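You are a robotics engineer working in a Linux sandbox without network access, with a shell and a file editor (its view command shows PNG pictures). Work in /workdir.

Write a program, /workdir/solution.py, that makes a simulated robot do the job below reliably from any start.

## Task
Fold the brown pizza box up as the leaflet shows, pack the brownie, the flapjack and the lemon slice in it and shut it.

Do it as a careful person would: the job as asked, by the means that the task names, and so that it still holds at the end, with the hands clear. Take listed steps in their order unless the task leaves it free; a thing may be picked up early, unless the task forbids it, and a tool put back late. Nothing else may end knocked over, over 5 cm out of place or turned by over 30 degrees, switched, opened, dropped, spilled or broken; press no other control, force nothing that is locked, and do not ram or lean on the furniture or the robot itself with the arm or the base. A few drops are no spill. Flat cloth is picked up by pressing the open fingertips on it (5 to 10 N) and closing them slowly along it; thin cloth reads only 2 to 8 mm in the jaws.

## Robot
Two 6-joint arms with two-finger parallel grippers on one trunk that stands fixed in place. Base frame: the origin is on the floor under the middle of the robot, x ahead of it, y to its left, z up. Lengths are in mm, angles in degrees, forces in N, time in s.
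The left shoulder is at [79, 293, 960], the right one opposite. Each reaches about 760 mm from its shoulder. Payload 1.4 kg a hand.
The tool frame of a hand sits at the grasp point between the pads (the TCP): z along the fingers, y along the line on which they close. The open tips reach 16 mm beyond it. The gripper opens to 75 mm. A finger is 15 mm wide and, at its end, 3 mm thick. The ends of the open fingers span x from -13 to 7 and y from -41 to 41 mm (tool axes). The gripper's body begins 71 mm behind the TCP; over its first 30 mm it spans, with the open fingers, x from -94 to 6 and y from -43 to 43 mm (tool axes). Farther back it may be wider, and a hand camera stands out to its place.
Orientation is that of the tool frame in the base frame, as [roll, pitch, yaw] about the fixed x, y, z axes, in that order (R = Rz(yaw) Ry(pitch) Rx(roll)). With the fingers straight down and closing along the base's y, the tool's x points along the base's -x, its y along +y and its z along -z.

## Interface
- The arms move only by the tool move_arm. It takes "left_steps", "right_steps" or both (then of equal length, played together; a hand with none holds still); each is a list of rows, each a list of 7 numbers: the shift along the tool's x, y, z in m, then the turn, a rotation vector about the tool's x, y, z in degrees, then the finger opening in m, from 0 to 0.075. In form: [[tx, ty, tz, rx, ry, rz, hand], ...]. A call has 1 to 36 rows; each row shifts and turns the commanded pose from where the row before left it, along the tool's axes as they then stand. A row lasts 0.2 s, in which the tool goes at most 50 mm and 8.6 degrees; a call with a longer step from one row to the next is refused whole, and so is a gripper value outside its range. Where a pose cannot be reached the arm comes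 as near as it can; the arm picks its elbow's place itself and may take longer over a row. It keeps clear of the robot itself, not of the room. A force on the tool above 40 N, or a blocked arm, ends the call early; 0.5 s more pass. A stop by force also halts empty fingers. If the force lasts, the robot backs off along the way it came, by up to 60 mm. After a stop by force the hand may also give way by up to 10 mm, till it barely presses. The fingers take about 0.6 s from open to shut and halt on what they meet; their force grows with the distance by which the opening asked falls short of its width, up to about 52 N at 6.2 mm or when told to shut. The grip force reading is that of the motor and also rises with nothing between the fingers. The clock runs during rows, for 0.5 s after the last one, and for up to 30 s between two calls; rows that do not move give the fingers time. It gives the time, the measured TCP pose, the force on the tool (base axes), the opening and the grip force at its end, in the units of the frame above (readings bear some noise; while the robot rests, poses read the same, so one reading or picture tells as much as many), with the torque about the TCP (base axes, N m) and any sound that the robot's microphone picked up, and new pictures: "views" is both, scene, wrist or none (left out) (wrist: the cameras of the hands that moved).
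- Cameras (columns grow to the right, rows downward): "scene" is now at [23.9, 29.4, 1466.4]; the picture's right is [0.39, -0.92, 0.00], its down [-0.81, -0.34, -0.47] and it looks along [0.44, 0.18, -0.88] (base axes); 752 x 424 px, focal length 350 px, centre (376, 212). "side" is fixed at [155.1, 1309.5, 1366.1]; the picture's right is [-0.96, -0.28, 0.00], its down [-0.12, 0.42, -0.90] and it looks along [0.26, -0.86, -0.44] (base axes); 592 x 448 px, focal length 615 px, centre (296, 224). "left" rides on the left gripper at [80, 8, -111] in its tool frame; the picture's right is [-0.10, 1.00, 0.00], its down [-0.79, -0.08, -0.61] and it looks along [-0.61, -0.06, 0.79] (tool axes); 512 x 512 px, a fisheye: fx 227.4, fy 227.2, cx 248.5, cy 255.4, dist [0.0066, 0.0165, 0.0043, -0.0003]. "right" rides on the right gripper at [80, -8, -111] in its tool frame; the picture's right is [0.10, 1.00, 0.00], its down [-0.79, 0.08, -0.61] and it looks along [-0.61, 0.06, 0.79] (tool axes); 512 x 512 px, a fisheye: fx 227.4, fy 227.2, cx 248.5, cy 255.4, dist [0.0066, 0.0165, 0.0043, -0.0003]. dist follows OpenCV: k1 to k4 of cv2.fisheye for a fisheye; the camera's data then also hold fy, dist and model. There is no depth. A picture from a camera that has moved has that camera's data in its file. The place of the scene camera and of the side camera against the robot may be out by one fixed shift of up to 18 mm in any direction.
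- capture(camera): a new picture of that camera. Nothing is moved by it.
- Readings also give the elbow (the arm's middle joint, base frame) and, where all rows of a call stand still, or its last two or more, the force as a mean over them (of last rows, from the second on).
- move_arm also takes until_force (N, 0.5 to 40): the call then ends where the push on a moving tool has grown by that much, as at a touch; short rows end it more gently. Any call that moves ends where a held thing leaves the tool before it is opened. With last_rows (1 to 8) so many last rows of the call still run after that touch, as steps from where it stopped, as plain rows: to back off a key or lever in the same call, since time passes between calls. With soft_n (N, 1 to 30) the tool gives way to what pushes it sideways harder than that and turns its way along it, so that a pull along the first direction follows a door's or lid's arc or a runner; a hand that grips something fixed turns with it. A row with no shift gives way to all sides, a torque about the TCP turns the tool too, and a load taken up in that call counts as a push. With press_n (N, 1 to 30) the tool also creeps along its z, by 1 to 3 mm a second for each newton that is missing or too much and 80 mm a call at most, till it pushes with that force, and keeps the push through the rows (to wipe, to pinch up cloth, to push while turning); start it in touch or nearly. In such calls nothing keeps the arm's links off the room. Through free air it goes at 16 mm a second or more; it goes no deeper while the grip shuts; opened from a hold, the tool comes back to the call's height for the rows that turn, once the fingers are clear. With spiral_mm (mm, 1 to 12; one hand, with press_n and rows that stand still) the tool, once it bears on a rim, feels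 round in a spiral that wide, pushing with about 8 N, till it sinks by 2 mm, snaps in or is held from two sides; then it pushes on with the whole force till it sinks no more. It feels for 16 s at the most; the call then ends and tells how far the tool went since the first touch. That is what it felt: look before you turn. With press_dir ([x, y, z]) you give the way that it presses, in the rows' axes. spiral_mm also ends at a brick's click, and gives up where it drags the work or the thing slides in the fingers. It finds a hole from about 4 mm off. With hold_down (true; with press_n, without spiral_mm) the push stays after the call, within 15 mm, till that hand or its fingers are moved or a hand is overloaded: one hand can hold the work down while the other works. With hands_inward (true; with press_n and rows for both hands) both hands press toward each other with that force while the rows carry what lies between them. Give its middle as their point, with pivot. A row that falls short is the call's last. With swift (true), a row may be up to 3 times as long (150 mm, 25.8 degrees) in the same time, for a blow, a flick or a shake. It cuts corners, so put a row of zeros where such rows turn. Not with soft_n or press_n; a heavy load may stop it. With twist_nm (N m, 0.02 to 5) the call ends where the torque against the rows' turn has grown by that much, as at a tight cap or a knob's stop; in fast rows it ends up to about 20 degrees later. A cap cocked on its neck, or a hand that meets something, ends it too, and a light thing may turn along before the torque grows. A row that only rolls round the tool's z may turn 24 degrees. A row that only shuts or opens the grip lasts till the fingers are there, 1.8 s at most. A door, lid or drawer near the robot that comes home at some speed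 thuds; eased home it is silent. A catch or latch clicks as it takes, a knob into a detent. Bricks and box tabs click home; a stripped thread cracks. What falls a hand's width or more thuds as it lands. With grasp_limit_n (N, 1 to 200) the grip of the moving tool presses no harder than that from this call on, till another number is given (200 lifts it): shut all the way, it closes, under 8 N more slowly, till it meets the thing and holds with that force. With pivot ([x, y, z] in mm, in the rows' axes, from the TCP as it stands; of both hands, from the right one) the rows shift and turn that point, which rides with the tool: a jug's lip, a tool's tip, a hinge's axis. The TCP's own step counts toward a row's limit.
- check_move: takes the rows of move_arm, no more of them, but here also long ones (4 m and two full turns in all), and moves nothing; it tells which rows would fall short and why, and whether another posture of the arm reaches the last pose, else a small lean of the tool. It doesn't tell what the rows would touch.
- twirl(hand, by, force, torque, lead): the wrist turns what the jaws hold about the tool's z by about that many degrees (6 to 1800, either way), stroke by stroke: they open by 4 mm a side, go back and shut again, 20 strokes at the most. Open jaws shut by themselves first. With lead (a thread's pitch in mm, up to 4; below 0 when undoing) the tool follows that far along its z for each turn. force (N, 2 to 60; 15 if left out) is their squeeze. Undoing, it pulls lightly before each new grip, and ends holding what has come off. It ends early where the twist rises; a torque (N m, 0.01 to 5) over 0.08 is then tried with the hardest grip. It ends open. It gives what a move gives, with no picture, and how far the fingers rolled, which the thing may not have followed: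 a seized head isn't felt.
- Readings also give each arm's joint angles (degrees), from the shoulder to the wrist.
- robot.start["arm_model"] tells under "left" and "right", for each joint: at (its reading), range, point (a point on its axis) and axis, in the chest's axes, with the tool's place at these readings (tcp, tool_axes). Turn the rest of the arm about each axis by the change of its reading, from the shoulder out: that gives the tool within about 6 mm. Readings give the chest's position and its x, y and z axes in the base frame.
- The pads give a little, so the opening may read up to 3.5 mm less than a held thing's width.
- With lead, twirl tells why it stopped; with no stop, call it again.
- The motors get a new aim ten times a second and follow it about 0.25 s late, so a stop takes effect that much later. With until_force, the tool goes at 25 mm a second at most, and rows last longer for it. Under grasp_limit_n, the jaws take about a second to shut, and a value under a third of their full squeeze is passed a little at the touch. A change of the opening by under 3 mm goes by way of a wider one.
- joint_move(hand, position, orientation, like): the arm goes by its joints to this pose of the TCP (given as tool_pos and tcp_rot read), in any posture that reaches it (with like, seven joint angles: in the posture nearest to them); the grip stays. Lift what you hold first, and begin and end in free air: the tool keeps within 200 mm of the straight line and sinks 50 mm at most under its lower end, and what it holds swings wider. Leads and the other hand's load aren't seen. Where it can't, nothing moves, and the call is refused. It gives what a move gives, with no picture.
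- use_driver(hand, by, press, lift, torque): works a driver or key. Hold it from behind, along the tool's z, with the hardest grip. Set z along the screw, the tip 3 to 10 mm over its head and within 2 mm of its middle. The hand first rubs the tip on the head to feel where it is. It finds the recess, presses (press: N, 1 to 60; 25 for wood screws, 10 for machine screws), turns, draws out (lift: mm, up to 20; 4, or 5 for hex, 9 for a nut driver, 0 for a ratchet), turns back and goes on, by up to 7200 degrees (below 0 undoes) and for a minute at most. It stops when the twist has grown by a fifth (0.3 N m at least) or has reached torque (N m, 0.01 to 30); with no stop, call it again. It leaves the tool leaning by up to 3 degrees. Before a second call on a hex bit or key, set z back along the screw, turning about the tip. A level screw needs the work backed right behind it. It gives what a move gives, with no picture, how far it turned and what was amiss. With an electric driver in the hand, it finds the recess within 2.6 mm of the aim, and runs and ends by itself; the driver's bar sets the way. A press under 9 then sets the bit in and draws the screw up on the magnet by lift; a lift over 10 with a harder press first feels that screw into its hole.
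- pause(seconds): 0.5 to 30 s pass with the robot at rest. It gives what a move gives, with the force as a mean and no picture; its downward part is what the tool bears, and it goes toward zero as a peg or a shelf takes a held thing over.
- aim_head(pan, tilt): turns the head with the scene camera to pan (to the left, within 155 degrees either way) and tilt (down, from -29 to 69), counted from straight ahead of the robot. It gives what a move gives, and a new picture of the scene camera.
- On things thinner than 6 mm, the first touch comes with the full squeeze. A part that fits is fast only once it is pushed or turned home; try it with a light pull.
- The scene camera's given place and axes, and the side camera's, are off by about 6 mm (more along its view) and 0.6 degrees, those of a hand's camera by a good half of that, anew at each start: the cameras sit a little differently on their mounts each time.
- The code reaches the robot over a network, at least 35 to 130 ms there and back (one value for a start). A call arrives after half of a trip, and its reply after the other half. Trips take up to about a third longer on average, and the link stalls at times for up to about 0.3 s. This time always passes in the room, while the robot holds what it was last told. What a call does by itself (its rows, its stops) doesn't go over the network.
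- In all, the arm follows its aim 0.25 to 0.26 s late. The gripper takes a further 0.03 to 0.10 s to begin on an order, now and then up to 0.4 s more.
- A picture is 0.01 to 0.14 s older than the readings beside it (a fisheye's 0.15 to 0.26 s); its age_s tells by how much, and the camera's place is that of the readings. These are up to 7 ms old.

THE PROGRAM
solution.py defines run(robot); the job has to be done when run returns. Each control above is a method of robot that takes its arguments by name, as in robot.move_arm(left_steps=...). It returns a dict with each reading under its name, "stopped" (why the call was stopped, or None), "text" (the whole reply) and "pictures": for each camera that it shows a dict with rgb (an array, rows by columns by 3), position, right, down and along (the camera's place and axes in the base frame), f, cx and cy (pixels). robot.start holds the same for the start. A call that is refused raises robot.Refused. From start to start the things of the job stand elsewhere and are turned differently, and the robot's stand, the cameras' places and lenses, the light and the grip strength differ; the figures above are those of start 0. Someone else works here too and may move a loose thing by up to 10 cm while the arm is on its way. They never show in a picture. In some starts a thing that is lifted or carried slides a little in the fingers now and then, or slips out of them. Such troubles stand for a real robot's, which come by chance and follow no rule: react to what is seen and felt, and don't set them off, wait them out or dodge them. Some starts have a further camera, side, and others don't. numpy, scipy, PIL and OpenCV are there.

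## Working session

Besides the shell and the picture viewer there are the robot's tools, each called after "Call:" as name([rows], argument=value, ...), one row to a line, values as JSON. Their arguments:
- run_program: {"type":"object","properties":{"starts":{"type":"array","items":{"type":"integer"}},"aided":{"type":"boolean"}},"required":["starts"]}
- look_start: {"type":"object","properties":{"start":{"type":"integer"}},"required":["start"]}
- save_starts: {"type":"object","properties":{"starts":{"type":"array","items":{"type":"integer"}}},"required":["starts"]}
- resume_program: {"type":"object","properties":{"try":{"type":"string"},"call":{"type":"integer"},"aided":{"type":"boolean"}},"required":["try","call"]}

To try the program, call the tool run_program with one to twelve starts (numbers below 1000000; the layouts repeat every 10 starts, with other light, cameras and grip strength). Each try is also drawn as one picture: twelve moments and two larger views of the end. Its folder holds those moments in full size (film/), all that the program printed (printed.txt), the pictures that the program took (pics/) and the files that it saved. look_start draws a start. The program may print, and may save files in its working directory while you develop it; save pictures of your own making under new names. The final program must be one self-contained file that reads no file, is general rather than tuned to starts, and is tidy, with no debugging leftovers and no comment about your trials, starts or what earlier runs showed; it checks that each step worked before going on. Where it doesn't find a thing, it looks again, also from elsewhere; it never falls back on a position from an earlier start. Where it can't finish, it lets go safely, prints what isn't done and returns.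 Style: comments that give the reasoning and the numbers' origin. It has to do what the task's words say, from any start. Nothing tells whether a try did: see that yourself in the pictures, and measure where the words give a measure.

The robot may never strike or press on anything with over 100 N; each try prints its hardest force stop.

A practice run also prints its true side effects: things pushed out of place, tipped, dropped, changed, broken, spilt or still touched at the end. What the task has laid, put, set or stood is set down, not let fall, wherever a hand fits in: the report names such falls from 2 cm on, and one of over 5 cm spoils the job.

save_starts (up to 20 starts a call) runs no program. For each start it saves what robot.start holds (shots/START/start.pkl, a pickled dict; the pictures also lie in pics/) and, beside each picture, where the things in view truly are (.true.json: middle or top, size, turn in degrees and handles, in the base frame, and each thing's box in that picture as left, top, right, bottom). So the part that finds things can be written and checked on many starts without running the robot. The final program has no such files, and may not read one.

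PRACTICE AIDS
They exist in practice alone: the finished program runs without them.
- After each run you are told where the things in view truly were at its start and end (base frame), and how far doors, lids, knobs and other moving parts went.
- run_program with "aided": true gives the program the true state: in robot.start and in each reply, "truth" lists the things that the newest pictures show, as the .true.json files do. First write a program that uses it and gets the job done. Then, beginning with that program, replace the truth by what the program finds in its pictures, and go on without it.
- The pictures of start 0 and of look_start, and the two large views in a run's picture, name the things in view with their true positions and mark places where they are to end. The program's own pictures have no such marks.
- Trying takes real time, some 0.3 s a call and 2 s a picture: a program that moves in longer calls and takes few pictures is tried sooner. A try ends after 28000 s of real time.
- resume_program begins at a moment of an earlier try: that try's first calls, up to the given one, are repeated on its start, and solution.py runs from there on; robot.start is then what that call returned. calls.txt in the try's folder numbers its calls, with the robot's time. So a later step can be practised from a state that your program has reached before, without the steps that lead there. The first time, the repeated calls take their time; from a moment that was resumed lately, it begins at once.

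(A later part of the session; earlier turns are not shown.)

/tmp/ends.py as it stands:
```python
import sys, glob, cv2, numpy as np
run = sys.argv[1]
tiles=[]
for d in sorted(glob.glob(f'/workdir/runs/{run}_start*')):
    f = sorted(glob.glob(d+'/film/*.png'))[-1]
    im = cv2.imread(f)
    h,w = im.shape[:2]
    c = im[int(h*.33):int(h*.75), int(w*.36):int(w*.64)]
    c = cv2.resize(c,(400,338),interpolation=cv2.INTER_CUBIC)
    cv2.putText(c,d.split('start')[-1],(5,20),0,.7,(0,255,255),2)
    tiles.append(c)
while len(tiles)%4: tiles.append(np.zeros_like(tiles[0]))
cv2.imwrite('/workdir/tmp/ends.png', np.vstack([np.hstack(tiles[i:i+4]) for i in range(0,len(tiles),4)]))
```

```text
truly, at the start (base frame, mm): brown pizza box middle [457.0, 251.0, 741.0], turned -16.0 degrees; brownie middle [398.0, -256.0, 750.0], turned -160.0 degrees; brown pizza box inside top [457.0, 253.0, 743.0], turned -16.0 degrees; flapjack middle [479.0, -40.0, 750.0], turned 124.0 degrees; lemon slice middle [634.0, -75.0, 750.0], turned -105.0 degrees; brown pizza box left front ear middle [309.0, 167.0, 741.0], turned to -0.0 degrees (shut 90.0, open 0.0); brown pizza box left side middle [344.0, 285.0, 741.0], turned to 0.0 degrees (shut 90.0, open 0.0); brown pizza box front wall middle [422.0, 133.0, 741.0], turned to -0.0 degrees (shut 90.0, open 0.0); brown pizza box wall top middle [414.0, 105.0, 741.0], turned to -0.0 degrees (shut 90.0, open 0.0); brown pizza box inner wall middle [405.0, 76.0, 741.0], turned to -0.0 degrees (shut 90.0, open 0.0); brown pizza box left back ear middle [379.0, 402.0, 741.0], turned to 0.0 degrees (shut 90.0, open 0.0); brown pizza box back wall middle [492.0, 370.0, 741.0], turned to -0.0 degrees (shut 90.0, open 0.0); brown pizza box right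 front ear middle [535.0, 100.0, 741.0], turned to -0.0 degrees (shut 90.0, open 0.0); brown pizza box right side middle [570.0, 218.0, 741.0], turned to 0.0 degrees (shut 90.0, open 0.0); brown pizza box right back ear middle [605.0, 335.0, 741.0], turned to 0.0 degrees (shut 90.0, open 0.0); brown pizza box left lid wing middle [423.0, 517.0, 741.0], turned to 0.0 degrees (shut 90.0, open 0.0)
truly, at the end (base frame, mm): brown pizza box middle [414.0, 83.0, 741.0], turned 6.0 degrees; brownie middle [395.0, 143.0, 753.0], turned -175.0 degrees; brown pizza box inside top [414.0, 85.0, 743.0], turned 6.0 degrees; flapjack middle [409.0, 102.0, 753.0], turned -177.0 degrees; lemon slice middle [408.0, 43.0, 753.0], turned -174.0 degrees; brown pizza box left back ear middle [342.0, 169.0, 768.0], turned to 89.5 degrees (shut 90.0, open 0.0); brown pizza box back wall middle [404.0, 180.0, 768.0], turned to 88.6 degrees (shut 90.0, open 0.0); brown pizza box right back ear middle [466.0, 183.0, 768.0], turned to 89.5 degrees (shut 90.0, open 0.0); brown pizza box lid middle [414.0, 89.0, 791.0], turned to 93.5 degrees (shut 90.0, open 0.0); brown pizza box left lid wing middle [327.0, 77.0, 770.0], turned to 89.4 degrees (shut 90.0, open 0.0); brown pizza box left side middle [323.0, 73.0, 768.0], turned to 89.5 degrees (shut 90.0, open 0.0); brown pizza box right lid wing middle [501.0, 96.0, 770.0], turned to 89.1 degrees (shut 90.0, open 0.0); brown pizza box right side middle [505.0, 93.0, 768.0], turned to 89.5 degrees (shut 90.0, open 0.0); brown pizza box wall top middle [424.0, -10.0, 795.0], turned to 80.0 degrees (shut 90.0, open 0.0); brown pizza box left front ear middle [362.0, -17.0, 768.0], turned to 89.6 degrees (shut 90.0, open 0.0); brown pizza box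 lid flap middle [424.0, -2.0, 766.0], turned to 86.5 degrees (shut 90.0, open 0.0)
truly, parts that move: brown pizza box left front ear turns from 90 (shut) to 0 (open) degrees: -0 at the start, -22.9 to 145.5 on the way, 89.6 at the end; brown pizza box left side turns from 90 (shut) to 0 (open) degrees: 0 at the start, 0 to 144.5 on the way, 89.5 at the end; brown pizza box front wall turns from 90 (shut) to 0 (open) degrees: -0 at the start, -0.1 to 90.6 on the way, 89.6 at the end; brown pizza box wall top turns from 90 (shut) to 0 (open) degrees: -0 at the start, -0.2 to 98.4 on the way, 80 at the end; brown pizza box inner wall turns from 90 (shut) to 0 (open) degrees: -0 at the start, -0 to 110.6 on the way, 99.1 at the end; brown pizza box left back ear turns from 90 (shut) to 0 (open) degrees: 0 at the start, -22.9 to 156.9 on the way, 89.5 at the end; brown pizza box back wall turns from 90 (shut) to 0 (open) degrees: -0 at the start, -1.3 to 90.5 on the way, 88.6 at the end; brown pizza box right front ear turns from 90 (shut) to 0 (open) degrees: -0 at the start, -22 to 147.4 on the way, 89.6 at the end
The box is folded, packed and shut.

start 1589: the program ran to its end; ended at 1145 s after 515 calls; force stops 0; side effects: none; picture: runs/095_start1589/film.png
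truly, at the start (base frame, mm): brown pizza box middle [522.0, 115.0, 741.0], turned 9.0 degrees; brownie middle [409.0, -139.0, 750.0], turned -82.0 degrees; brown pizza box inside top [521.0, 116.0, 743.0], turned 9.0 degrees; flapjack middle [564.0, -153.0, 750.0], turned -129.0 degrees; lemon slice middle [704.0, -135.0, 750.0], turned -87.0 degrees; brown pizza box left back ear middle [386.0, 217.0, 741.0], turned to 0.0 degrees (shut 90.0, open 0.0); brown pizza box left side middle [405.0, 96.0, 741.0], turned to 0.0 degrees (shut 90.0, open 0.0); brown pizza box left lid wing middle [376.0, 339.0, 741.0], turned to 0.0 degrees (shut 90.0, open 0.0); brown pizza box left front ear middle [425.0, -25.0, 741.0], turned to -0.0 degrees (shut 90.0, open 0.0); brown pizza box back wall middle [502.0, 236.0, 741.0], turned to -0.0 degrees (shut 90.0, open 0.0); brown pizza box lid middle [483.0, 353.0, 741.0], turned to 0.0 degrees (shut 90.0, open 0.0); brown pizza box front wall middle [542.0, -7.0, 741.0], turned to -0.0 degrees (shut 90.0, open 0.0); brown pizza box wall top middle [546.0, -36.0, 741.0], turned to -0.0 degrees (shut 90.0, open 0.0); brown pizza box inner wall middle [551.0, -65.0, 741.0], turned to -0.0 degrees (shut 90.0, open 0.0); brown pizza box right back ear middle [619.0, 255.0, 741.0], turned to 0.0 degrees (shut 90.0, open 0.0); brown pizza box right side middle [638.0, 134.0, 741.0], turned to 0.0 degrees (shut 90.0, open 0.0)
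truly, at the end (base frame, mm): brown pizza box middle [431.0, 86.0, 741.0], turned 5.0 degrees; brownie middle [418.0, 145.0, 753.0], turned 179.0 degrees; brown pizza box inside top [430.0, 87.0, 743.0], turned 5.0 degrees; flapjack middle [423.0, 105.0, 753.0], turned 179.0 degrees; lemon slice middle [426.0, 47.0, 753.0], turned -175.0 degrees; brown pizza box left back ear middle [361.0, 174.0, 768.0], turned to 89.5 degrees (shut 90.0, open 0.0); brown pizza box back wall middle [423.0, 183.0, 768.0], turned to 88.1 degrees (shut 90.0, open 0.0); brown pizza box right back ear middle [485.0, 184.0, 768.0], turned to 89.5 degrees (shut 90.0, open 0.0); brown pizza box lid middle [430.0, 92.0, 791.0], turned to 93.9 degrees (shut 90.0, open 0.0); brown pizza box left lid wing middle [343.0, 83.0, 770.0], turned to 89.3 degrees (shut 90.0, open 0.0); brown pizza box left side middle [339.0, 78.0, 768.0], turned to 89.6 degrees (shut 90.0, open 0.0); brown pizza box right lid wing middle [517.0, 97.0, 770.0], turned to 89.1 degrees (shut 90.0, open 0.0); brown pizza box right side middle [522.0, 93.0, 768.0], turned to 89.6 degrees (shut 90.0, open 0.0); brown pizza box wall top middle [438.0, -7.0, 795.0], turned to 79.6 degrees (shut 90.0, open 0.0); brown pizza box left front ear middle [376.0, -12.0, 768.0], turned to 89.6 degrees (shut 90.0, open 0.0); brown pizza box lid flap middle [438.0, 1.0, 766.0], turned to 86.0 degrees (shut 90.0, open 0.0)
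truly, parts that move: brown pizza box left back ear turns from 90 (shut) to 0 (open) degrees: 0 at the start, -10.1 to 157.7 on the way, 89.5 at the end; brown pizza box left side turns from 90 (shut) to 0 (open) degrees: 0 at the start, 0 to 139.5 on the way, 89.6 at the end; brown pizza box left lid wing turns from 90 (shut) to 0 (open) degrees: 0 at the start, -0.6 to 151.1 on the way, 89.3 at the end; brown pizza box left front ear turns from 90 (shut) to 0 (open) degrees: -0 at the start, -10.3 to 146.9 on the way, 89.6 at the end; brown pizza box back wall turns from 90 (shut) to 0 (open) degrees: -0 at the start, -1 to 90.5 on the way, 88.1 at the end; brown pizza box lid turns from 90 (shut) to 0 (open) degrees: 0 at the start, -1.2 to 93.9 on the way, 93.9 at the end; brown pizza box front wall turns from 90 (shut) to 0 (open) degrees: -0 at the start, -0.2 to 90.8 on the way, 89.6 at the end; brown pizza box wall top turns from 90 (shut) to 0 (open) degrees: -0 at the start, -0.3 to 97.1 on the way, 79.6 at the end
The box is folded, packed and shut.

start 1690: the program ran to its end; ended at 1090 s after 481 calls; force stops 0; side effects: none; picture: runs/095_start1690/film.png
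truly, at the start (base frame, mm): brown pizza box middle [458.0, 228.0, 741.0], turned -4.0 degrees; brownie middle [405.0, -169.0, 750.0], turned -7.0 degrees; brown pizza box inside top [458.0, 230.0, 743.0], turned -4.0 degrees; flapjack middle [408.0, -67.0, 750.0], turned -80.0 degrees; lemon slice middle [685.0, -142.0, 750.0], turned 64.0 degrees; brown pizza box left front ear middle [332.0, 114.0, 741.0], turned to -0.0 degrees (shut 90.0, open 0.0); brown pizza box left side middle [340.0, 236.0, 741.0], turned to 0.0 degrees (shut 90.0, open 0.0); brown pizza box front wall middle [450.0, 105.0, 741.0], turned to -0.0 degrees (shut 90.0, open 0.0); brown pizza box wall top middle [448.0, 75.0, 741.0], turned to -0.0 degrees (shut 90.0, open 0.0); brown pizza box inner wall middle [446.0, 46.0, 741.0], turned to -0.0 degrees (shut 90.0, open 0.0); brown pizza box left back ear middle [348.0, 358.0, 741.0], turned to 0.0 degrees (shut 90.0, open 0.0); brown pizza box back wall middle [466.0, 351.0, 741.0], turned to -0.0 degrees (shut 90.0, open 0.0); brown pizza box right front ear middle [567.0, 98.0, 741.0], turned to -0.0 degrees (shut 90.0, open 0.0); brown pizza box right side middle [576.0, 220.0, 741.0], turned to 0.0 degrees (shut 90.0, open 0.0); brown pizza box left lid wing middle [367.0, 480.0, 741.0], turned to 0.0 degrees (shut 90.0, open 0.0); brown pizza box right back ear middle [584.0, 342.0, 741.0], turned to 0.0 degrees (shut 90.0, open 0.0)
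truly, at the end (base frame, mm): brown pizza box middle [415.0, 85.0, 741.0], turned 6.0 degrees; brownie middle [400.0, 147.0, 753.0], turned 3.0 degrees; brown pizza box inside top [414.0, 87.0, 743.0], turned 6.0 degrees; flapjack middle [407.0, 105.0, 753.0], turned -179.0 degrees; lemon slice middle [410.0, 47.0, 753.0], turned 7.0 degrees; brown pizza box left back ear middle [343.0, 172.0, 768.0], turned to 89.6 degrees (shut 90.0, open 0.0); brown pizza box back wall middle [404.0, 182.0, 768.0], turned to 89.1 degrees (shut 90.0, open 0.0); brown pizza box right back ear middle [467.0, 185.0, 768.0], turned to 89.6 degrees (shut 90.0, open 0.0); brown pizza box lid middle [414.0, 91.0, 791.0], turned to 93.0 degrees (shut 90.0, open 0.0); brown pizza box left lid wing middle [328.0, 79.0, 770.0], turned to 89.3 degrees (shut 90.0, open 0.0); brown pizza box left side middle [323.0, 76.0, 768.0], turned to 89.5 degrees (shut 90.0, open 0.0); brown pizza box right lid wing middle [501.0, 98.0, 770.0], turned to 89.5 degrees (shut 90.0, open 0.0); brown pizza box right side middle [506.0, 95.0, 768.0], turned to 89.5 degrees (shut 90.0, open 0.0); brown pizza box wall top middle [425.0, -7.0, 795.0], turned to 80.2 degrees (shut 90.0, open 0.0); brown pizza box left front ear middle [363.0, -14.0, 768.0], turned to 89.6 degrees (shut 90.0, open 0.0); brown pizza box lid flap middle [424.0, 0.0, 766.0], turned to 87.1 degrees (shut 90.0, open 0.0)
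truly, parts that move: brown pizza box left front ear turns from 90 (shut) to 0 (open) degrees: -0 at the start, -25.7 to 146.1 on the way, 89.6 at the end; brown pizza box left side turns from 90 (shut) to 0 (open) degrees: 0 at the start, 0 to 145.5 on the way, 89.5 at the end; brown pizza box front wall turns from 90 (shut) to 0 (open) degrees: -0 at the start, -0.4 to 90.5 on the way, 89.6 at the end; brown pizza box wall top turns from 90 (shut) to 0 (open) degrees: -0 at the start, -0.4 to 97.4 on the way, 80.2 at the end; brown pizza box inner wall turns from 90 (shut) to 0 (open) degrees: -0 at the start, -0 to 109.8 on the way, 98.9 at the end; brown pizza box left back ear turns from 90 (shut) to 0 (open) degrees: 0 at the start, -25.7 to 147.7 on the way, 89.6 at the end; brown pizza box back wall turns from 90 (shut) to 0 (open) degrees: -0 at the start, -1.5 to 90.5 on the way, 89.1 at the end; brown pizza box right front ear turns from 90 (shut) to 0 (open) degrees: -0 at the start, -22.6 to 149.1 on the way, 89.6 at the end
The box is folded, packed and shut.

start 1703: the program ran to its end; ended at 1016 s after 460 calls; force stops 0; side effects: none; picture: runs/095_start1703/film.png
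truly, at the start (base frame, mm): brown pizza box middle [457.0, 71.0, 741.0], turned 22.0 degrees; brownie middle [300.0, -272.0, 750.0], turned 165.0 degrees; brown pizza box inside top [456.0, 73.0, 743.0], turned 22.0 degrees; flapjack middle [467.0, -188.0, 750.0], turned -166.0 degrees; lemon slice middle [460.0, -303.0, 750.0], turned -168.0 degrees; brown pizza box left side middle [348.0, 26.0, 741.0], turned to 0.0 degrees (shut 90.0, open 0.0); brown pizza box left back ear middle [301.0, 140.0, 741.0], turned to 0.0 degrees (shut 90.0, open 0.0); brown pizza box left front ear middle [394.0, -87.0, 741.0], turned to -0.0 degrees (shut 90.0, open 0.0); brown pizza box back wall middle [410.0, 185.0, 741.0], turned to -0.0 degrees (shut 90.0, open 0.0); brown pizza box left lid wing middle [264.0, 257.0, 741.0], turned to 0.0 degrees (shut 90.0, open 0.0); brown pizza box front wall middle [504.0, -43.0, 741.0], turned to -0.0 degrees (shut 90.0, open 0.0); brown pizza box inner wall middle [526.0, -98.0, 741.0], turned to -0.0 degrees (shut 90.0, open 0.0); brown pizza box wall top middle [515.0, -70.0, 741.0], turned to -0.0 degrees (shut 90.0, open 0.0); brown pizza box lid middle [365.0, 294.0, 741.0], turned to 0.0 degrees (shut 90.0, open 0.0); brown pizza box right side middle [566.0, 116.0, 741.0], turned to 0.0 degrees (shut 90.0, open 0.0); brown pizza box right back ear middle [520.0, 230.0, 741.0], turned to 0.0 degrees (shut 90.0, open 0.0)
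truly, at the end (base frame, mm): brown pizza box middle [436.0, 79.0, 741.0], turned 4.0 degrees; brownie middle [430.0, 37.0, 753.0], turned -176.0 degrees; brown pizza box inside top [435.0, 80.0, 743.0], turned 4.0 degrees; flapjack middle [423.0, 140.0, 753.0], turned -179.0 degrees; lemon slice middle [426.0, 97.0, 753.0], turned -179.0 degrees; brown pizza box left back ear middle [366.0, 167.0, 768.0], turned to 89.6 degrees (shut 90.0, open 0.0); brown pizza box back wall middle [428.0, 175.0, 768.0], turned to 89.1 degrees (shut 90.0, open 0.0); brown pizza box right back ear middle [491.0, 176.0, 768.0], turned to 89.6 degrees (shut 90.0, open 0.0); brown pizza box lid middle [435.0, 84.0, 791.0], turned to 93.0 degrees (shut 90.0, open 0.0); brown pizza box left lid wing middle [348.0, 75.0, 770.0], turned to 88.4 degrees (shut 90.0, open 0.0); brown pizza box left side middle [344.0, 72.0, 768.0], turned to 89.5 degrees (shut 90.0, open 0.0); brown pizza box right lid wing middle [522.0, 88.0, 770.0], turned to 90.0 degrees (shut 90.0, open 0.0); brown pizza box right side middle [527.0, 85.0, 768.0], turned to 89.5 degrees (shut 90.0, open 0.0); brown pizza box wall top middle [443.0, -15.0, 795.0], turned to 80.3 degrees (shut 90.0, open 0.0); brown pizza box left front ear middle [380.0, -19.0, 768.0], turned to 89.6 degrees (shut 90.0, open 0.0); brown pizza box lid flap middle [442.0, -7.0, 766.0], turned to 87.1 degrees (shut 90.0, open 0.0)
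truly, parts that move: brown pizza box left side turns from 90 (shut) to 0 (open) degrees: 0 at the start, 0 to 142.6 on the way, 89.5 at the end; brown pizza box left back ear turns from 90 (shut) to 0 (open) degrees: 0 at the start, -17.8 to 157.3 on the way, 89.6 at the end; brown pizza box left front ear turns from 90 (shut) to 0 (open) degrees: -0 at the start, -17.9 to 144.5 on the way, 89.6 at the end; brown pizza box back wall turns from 90 (shut) to 0 (open) degrees: -0 at the start, -1.5 to 90.5 on the way, 89.1 at the end; brown pizza box left lid wing turns from 90 (shut) to 0 (open) degrees: 0 at the start, -0.8 to 150.4 on the way, 88.4 at the end; brown pizza box front wall turns from 90 (shut) to 0 (open) degrees: -0 at the start, -0.3 to 90.6 on the way, 89.5 at the end; brown pizza box inner wall turns from 90 (shut) to 0 (open) degrees: -0 at the start, -0 to 110.7 on the way, 98.8 at the end; brown pizza box wall top turns from 90 (shut) to 0 (open) degrees: -0 at the start, -0.4 to 98.2 on the way, 80.3 at the end
The box is folded, packed and shut.
```

```bash
cd /workdir && cmp solution.py solution_095.py && echo "solution.py is the file that was run"; python3 /tmp/ends.py 095; grep -H . runs/095_start*/printed.txt | grep -v "folded, packed and shut"
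```

```text
solution.py is the file that was run
runs/095_start1034/printed.txt:packing the brownie: the brownie has been moved
runs/095_start1145/printed.txt:locking the front wall: the finger slipped off the inner wall
runs/095_start1145/printed.txt:locking the front wall: the finger slipped off the inner wall
runs/095_start1145/printed.txt:packing the flapjack: the flapjack has been moved
runs/095_start923/printed.txt:locking the front wall: the finger slipped off the inner wall
```

View /workdir/tmp/ends.png

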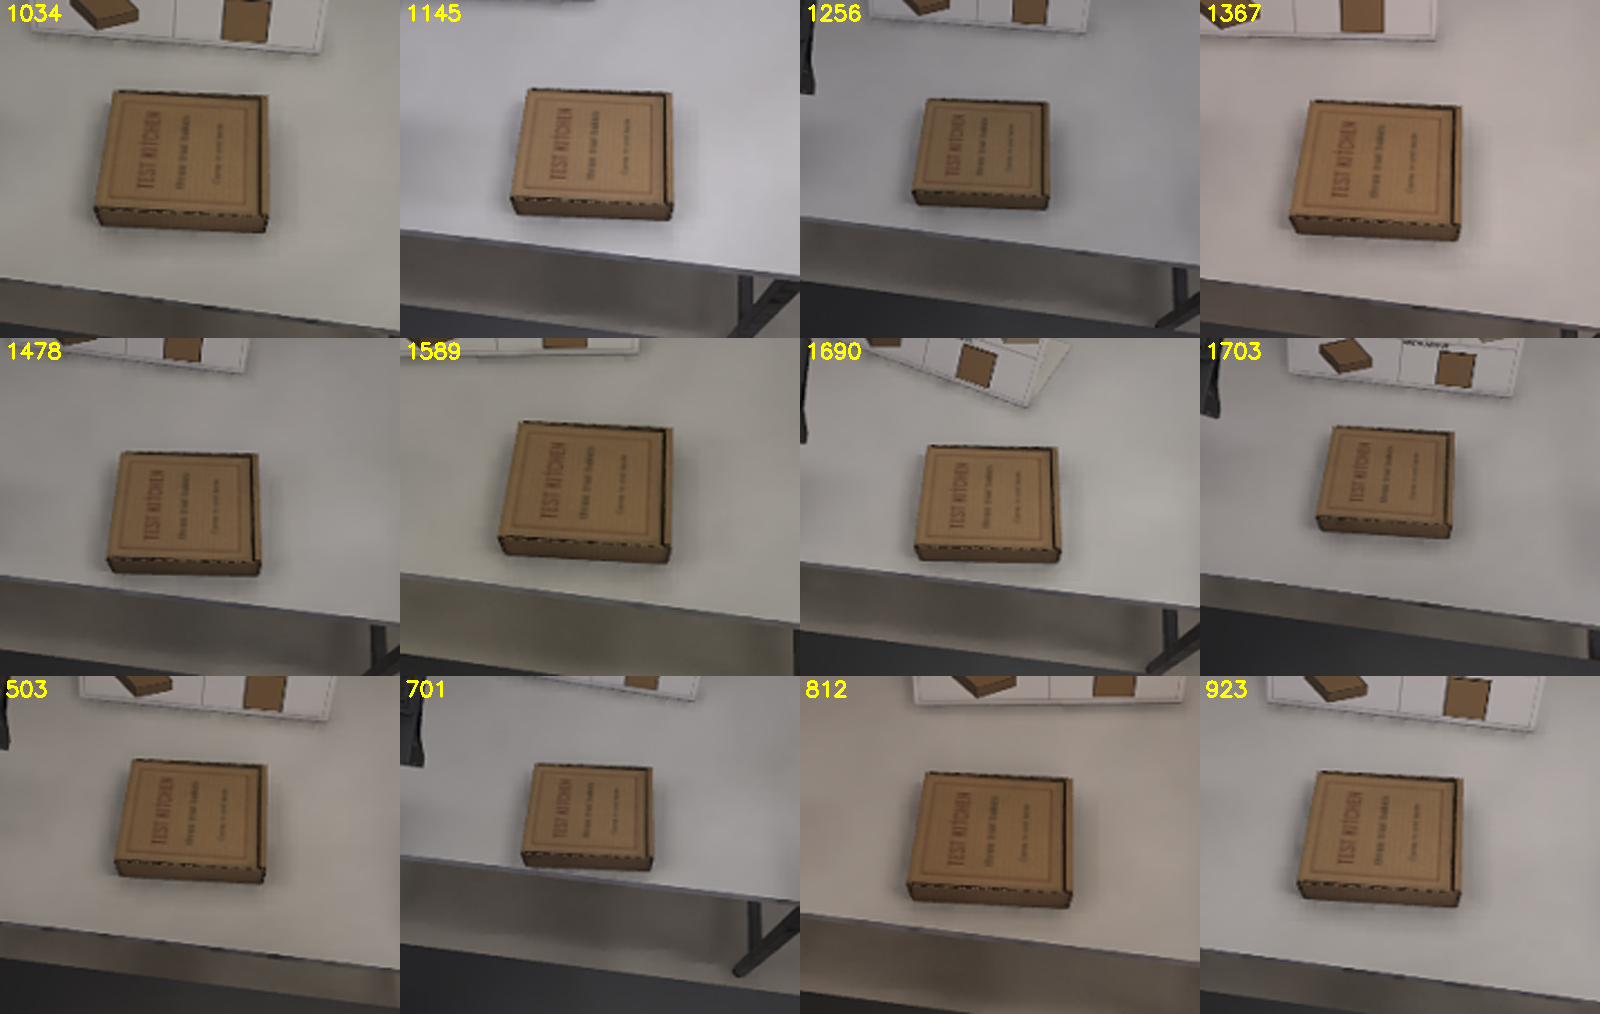

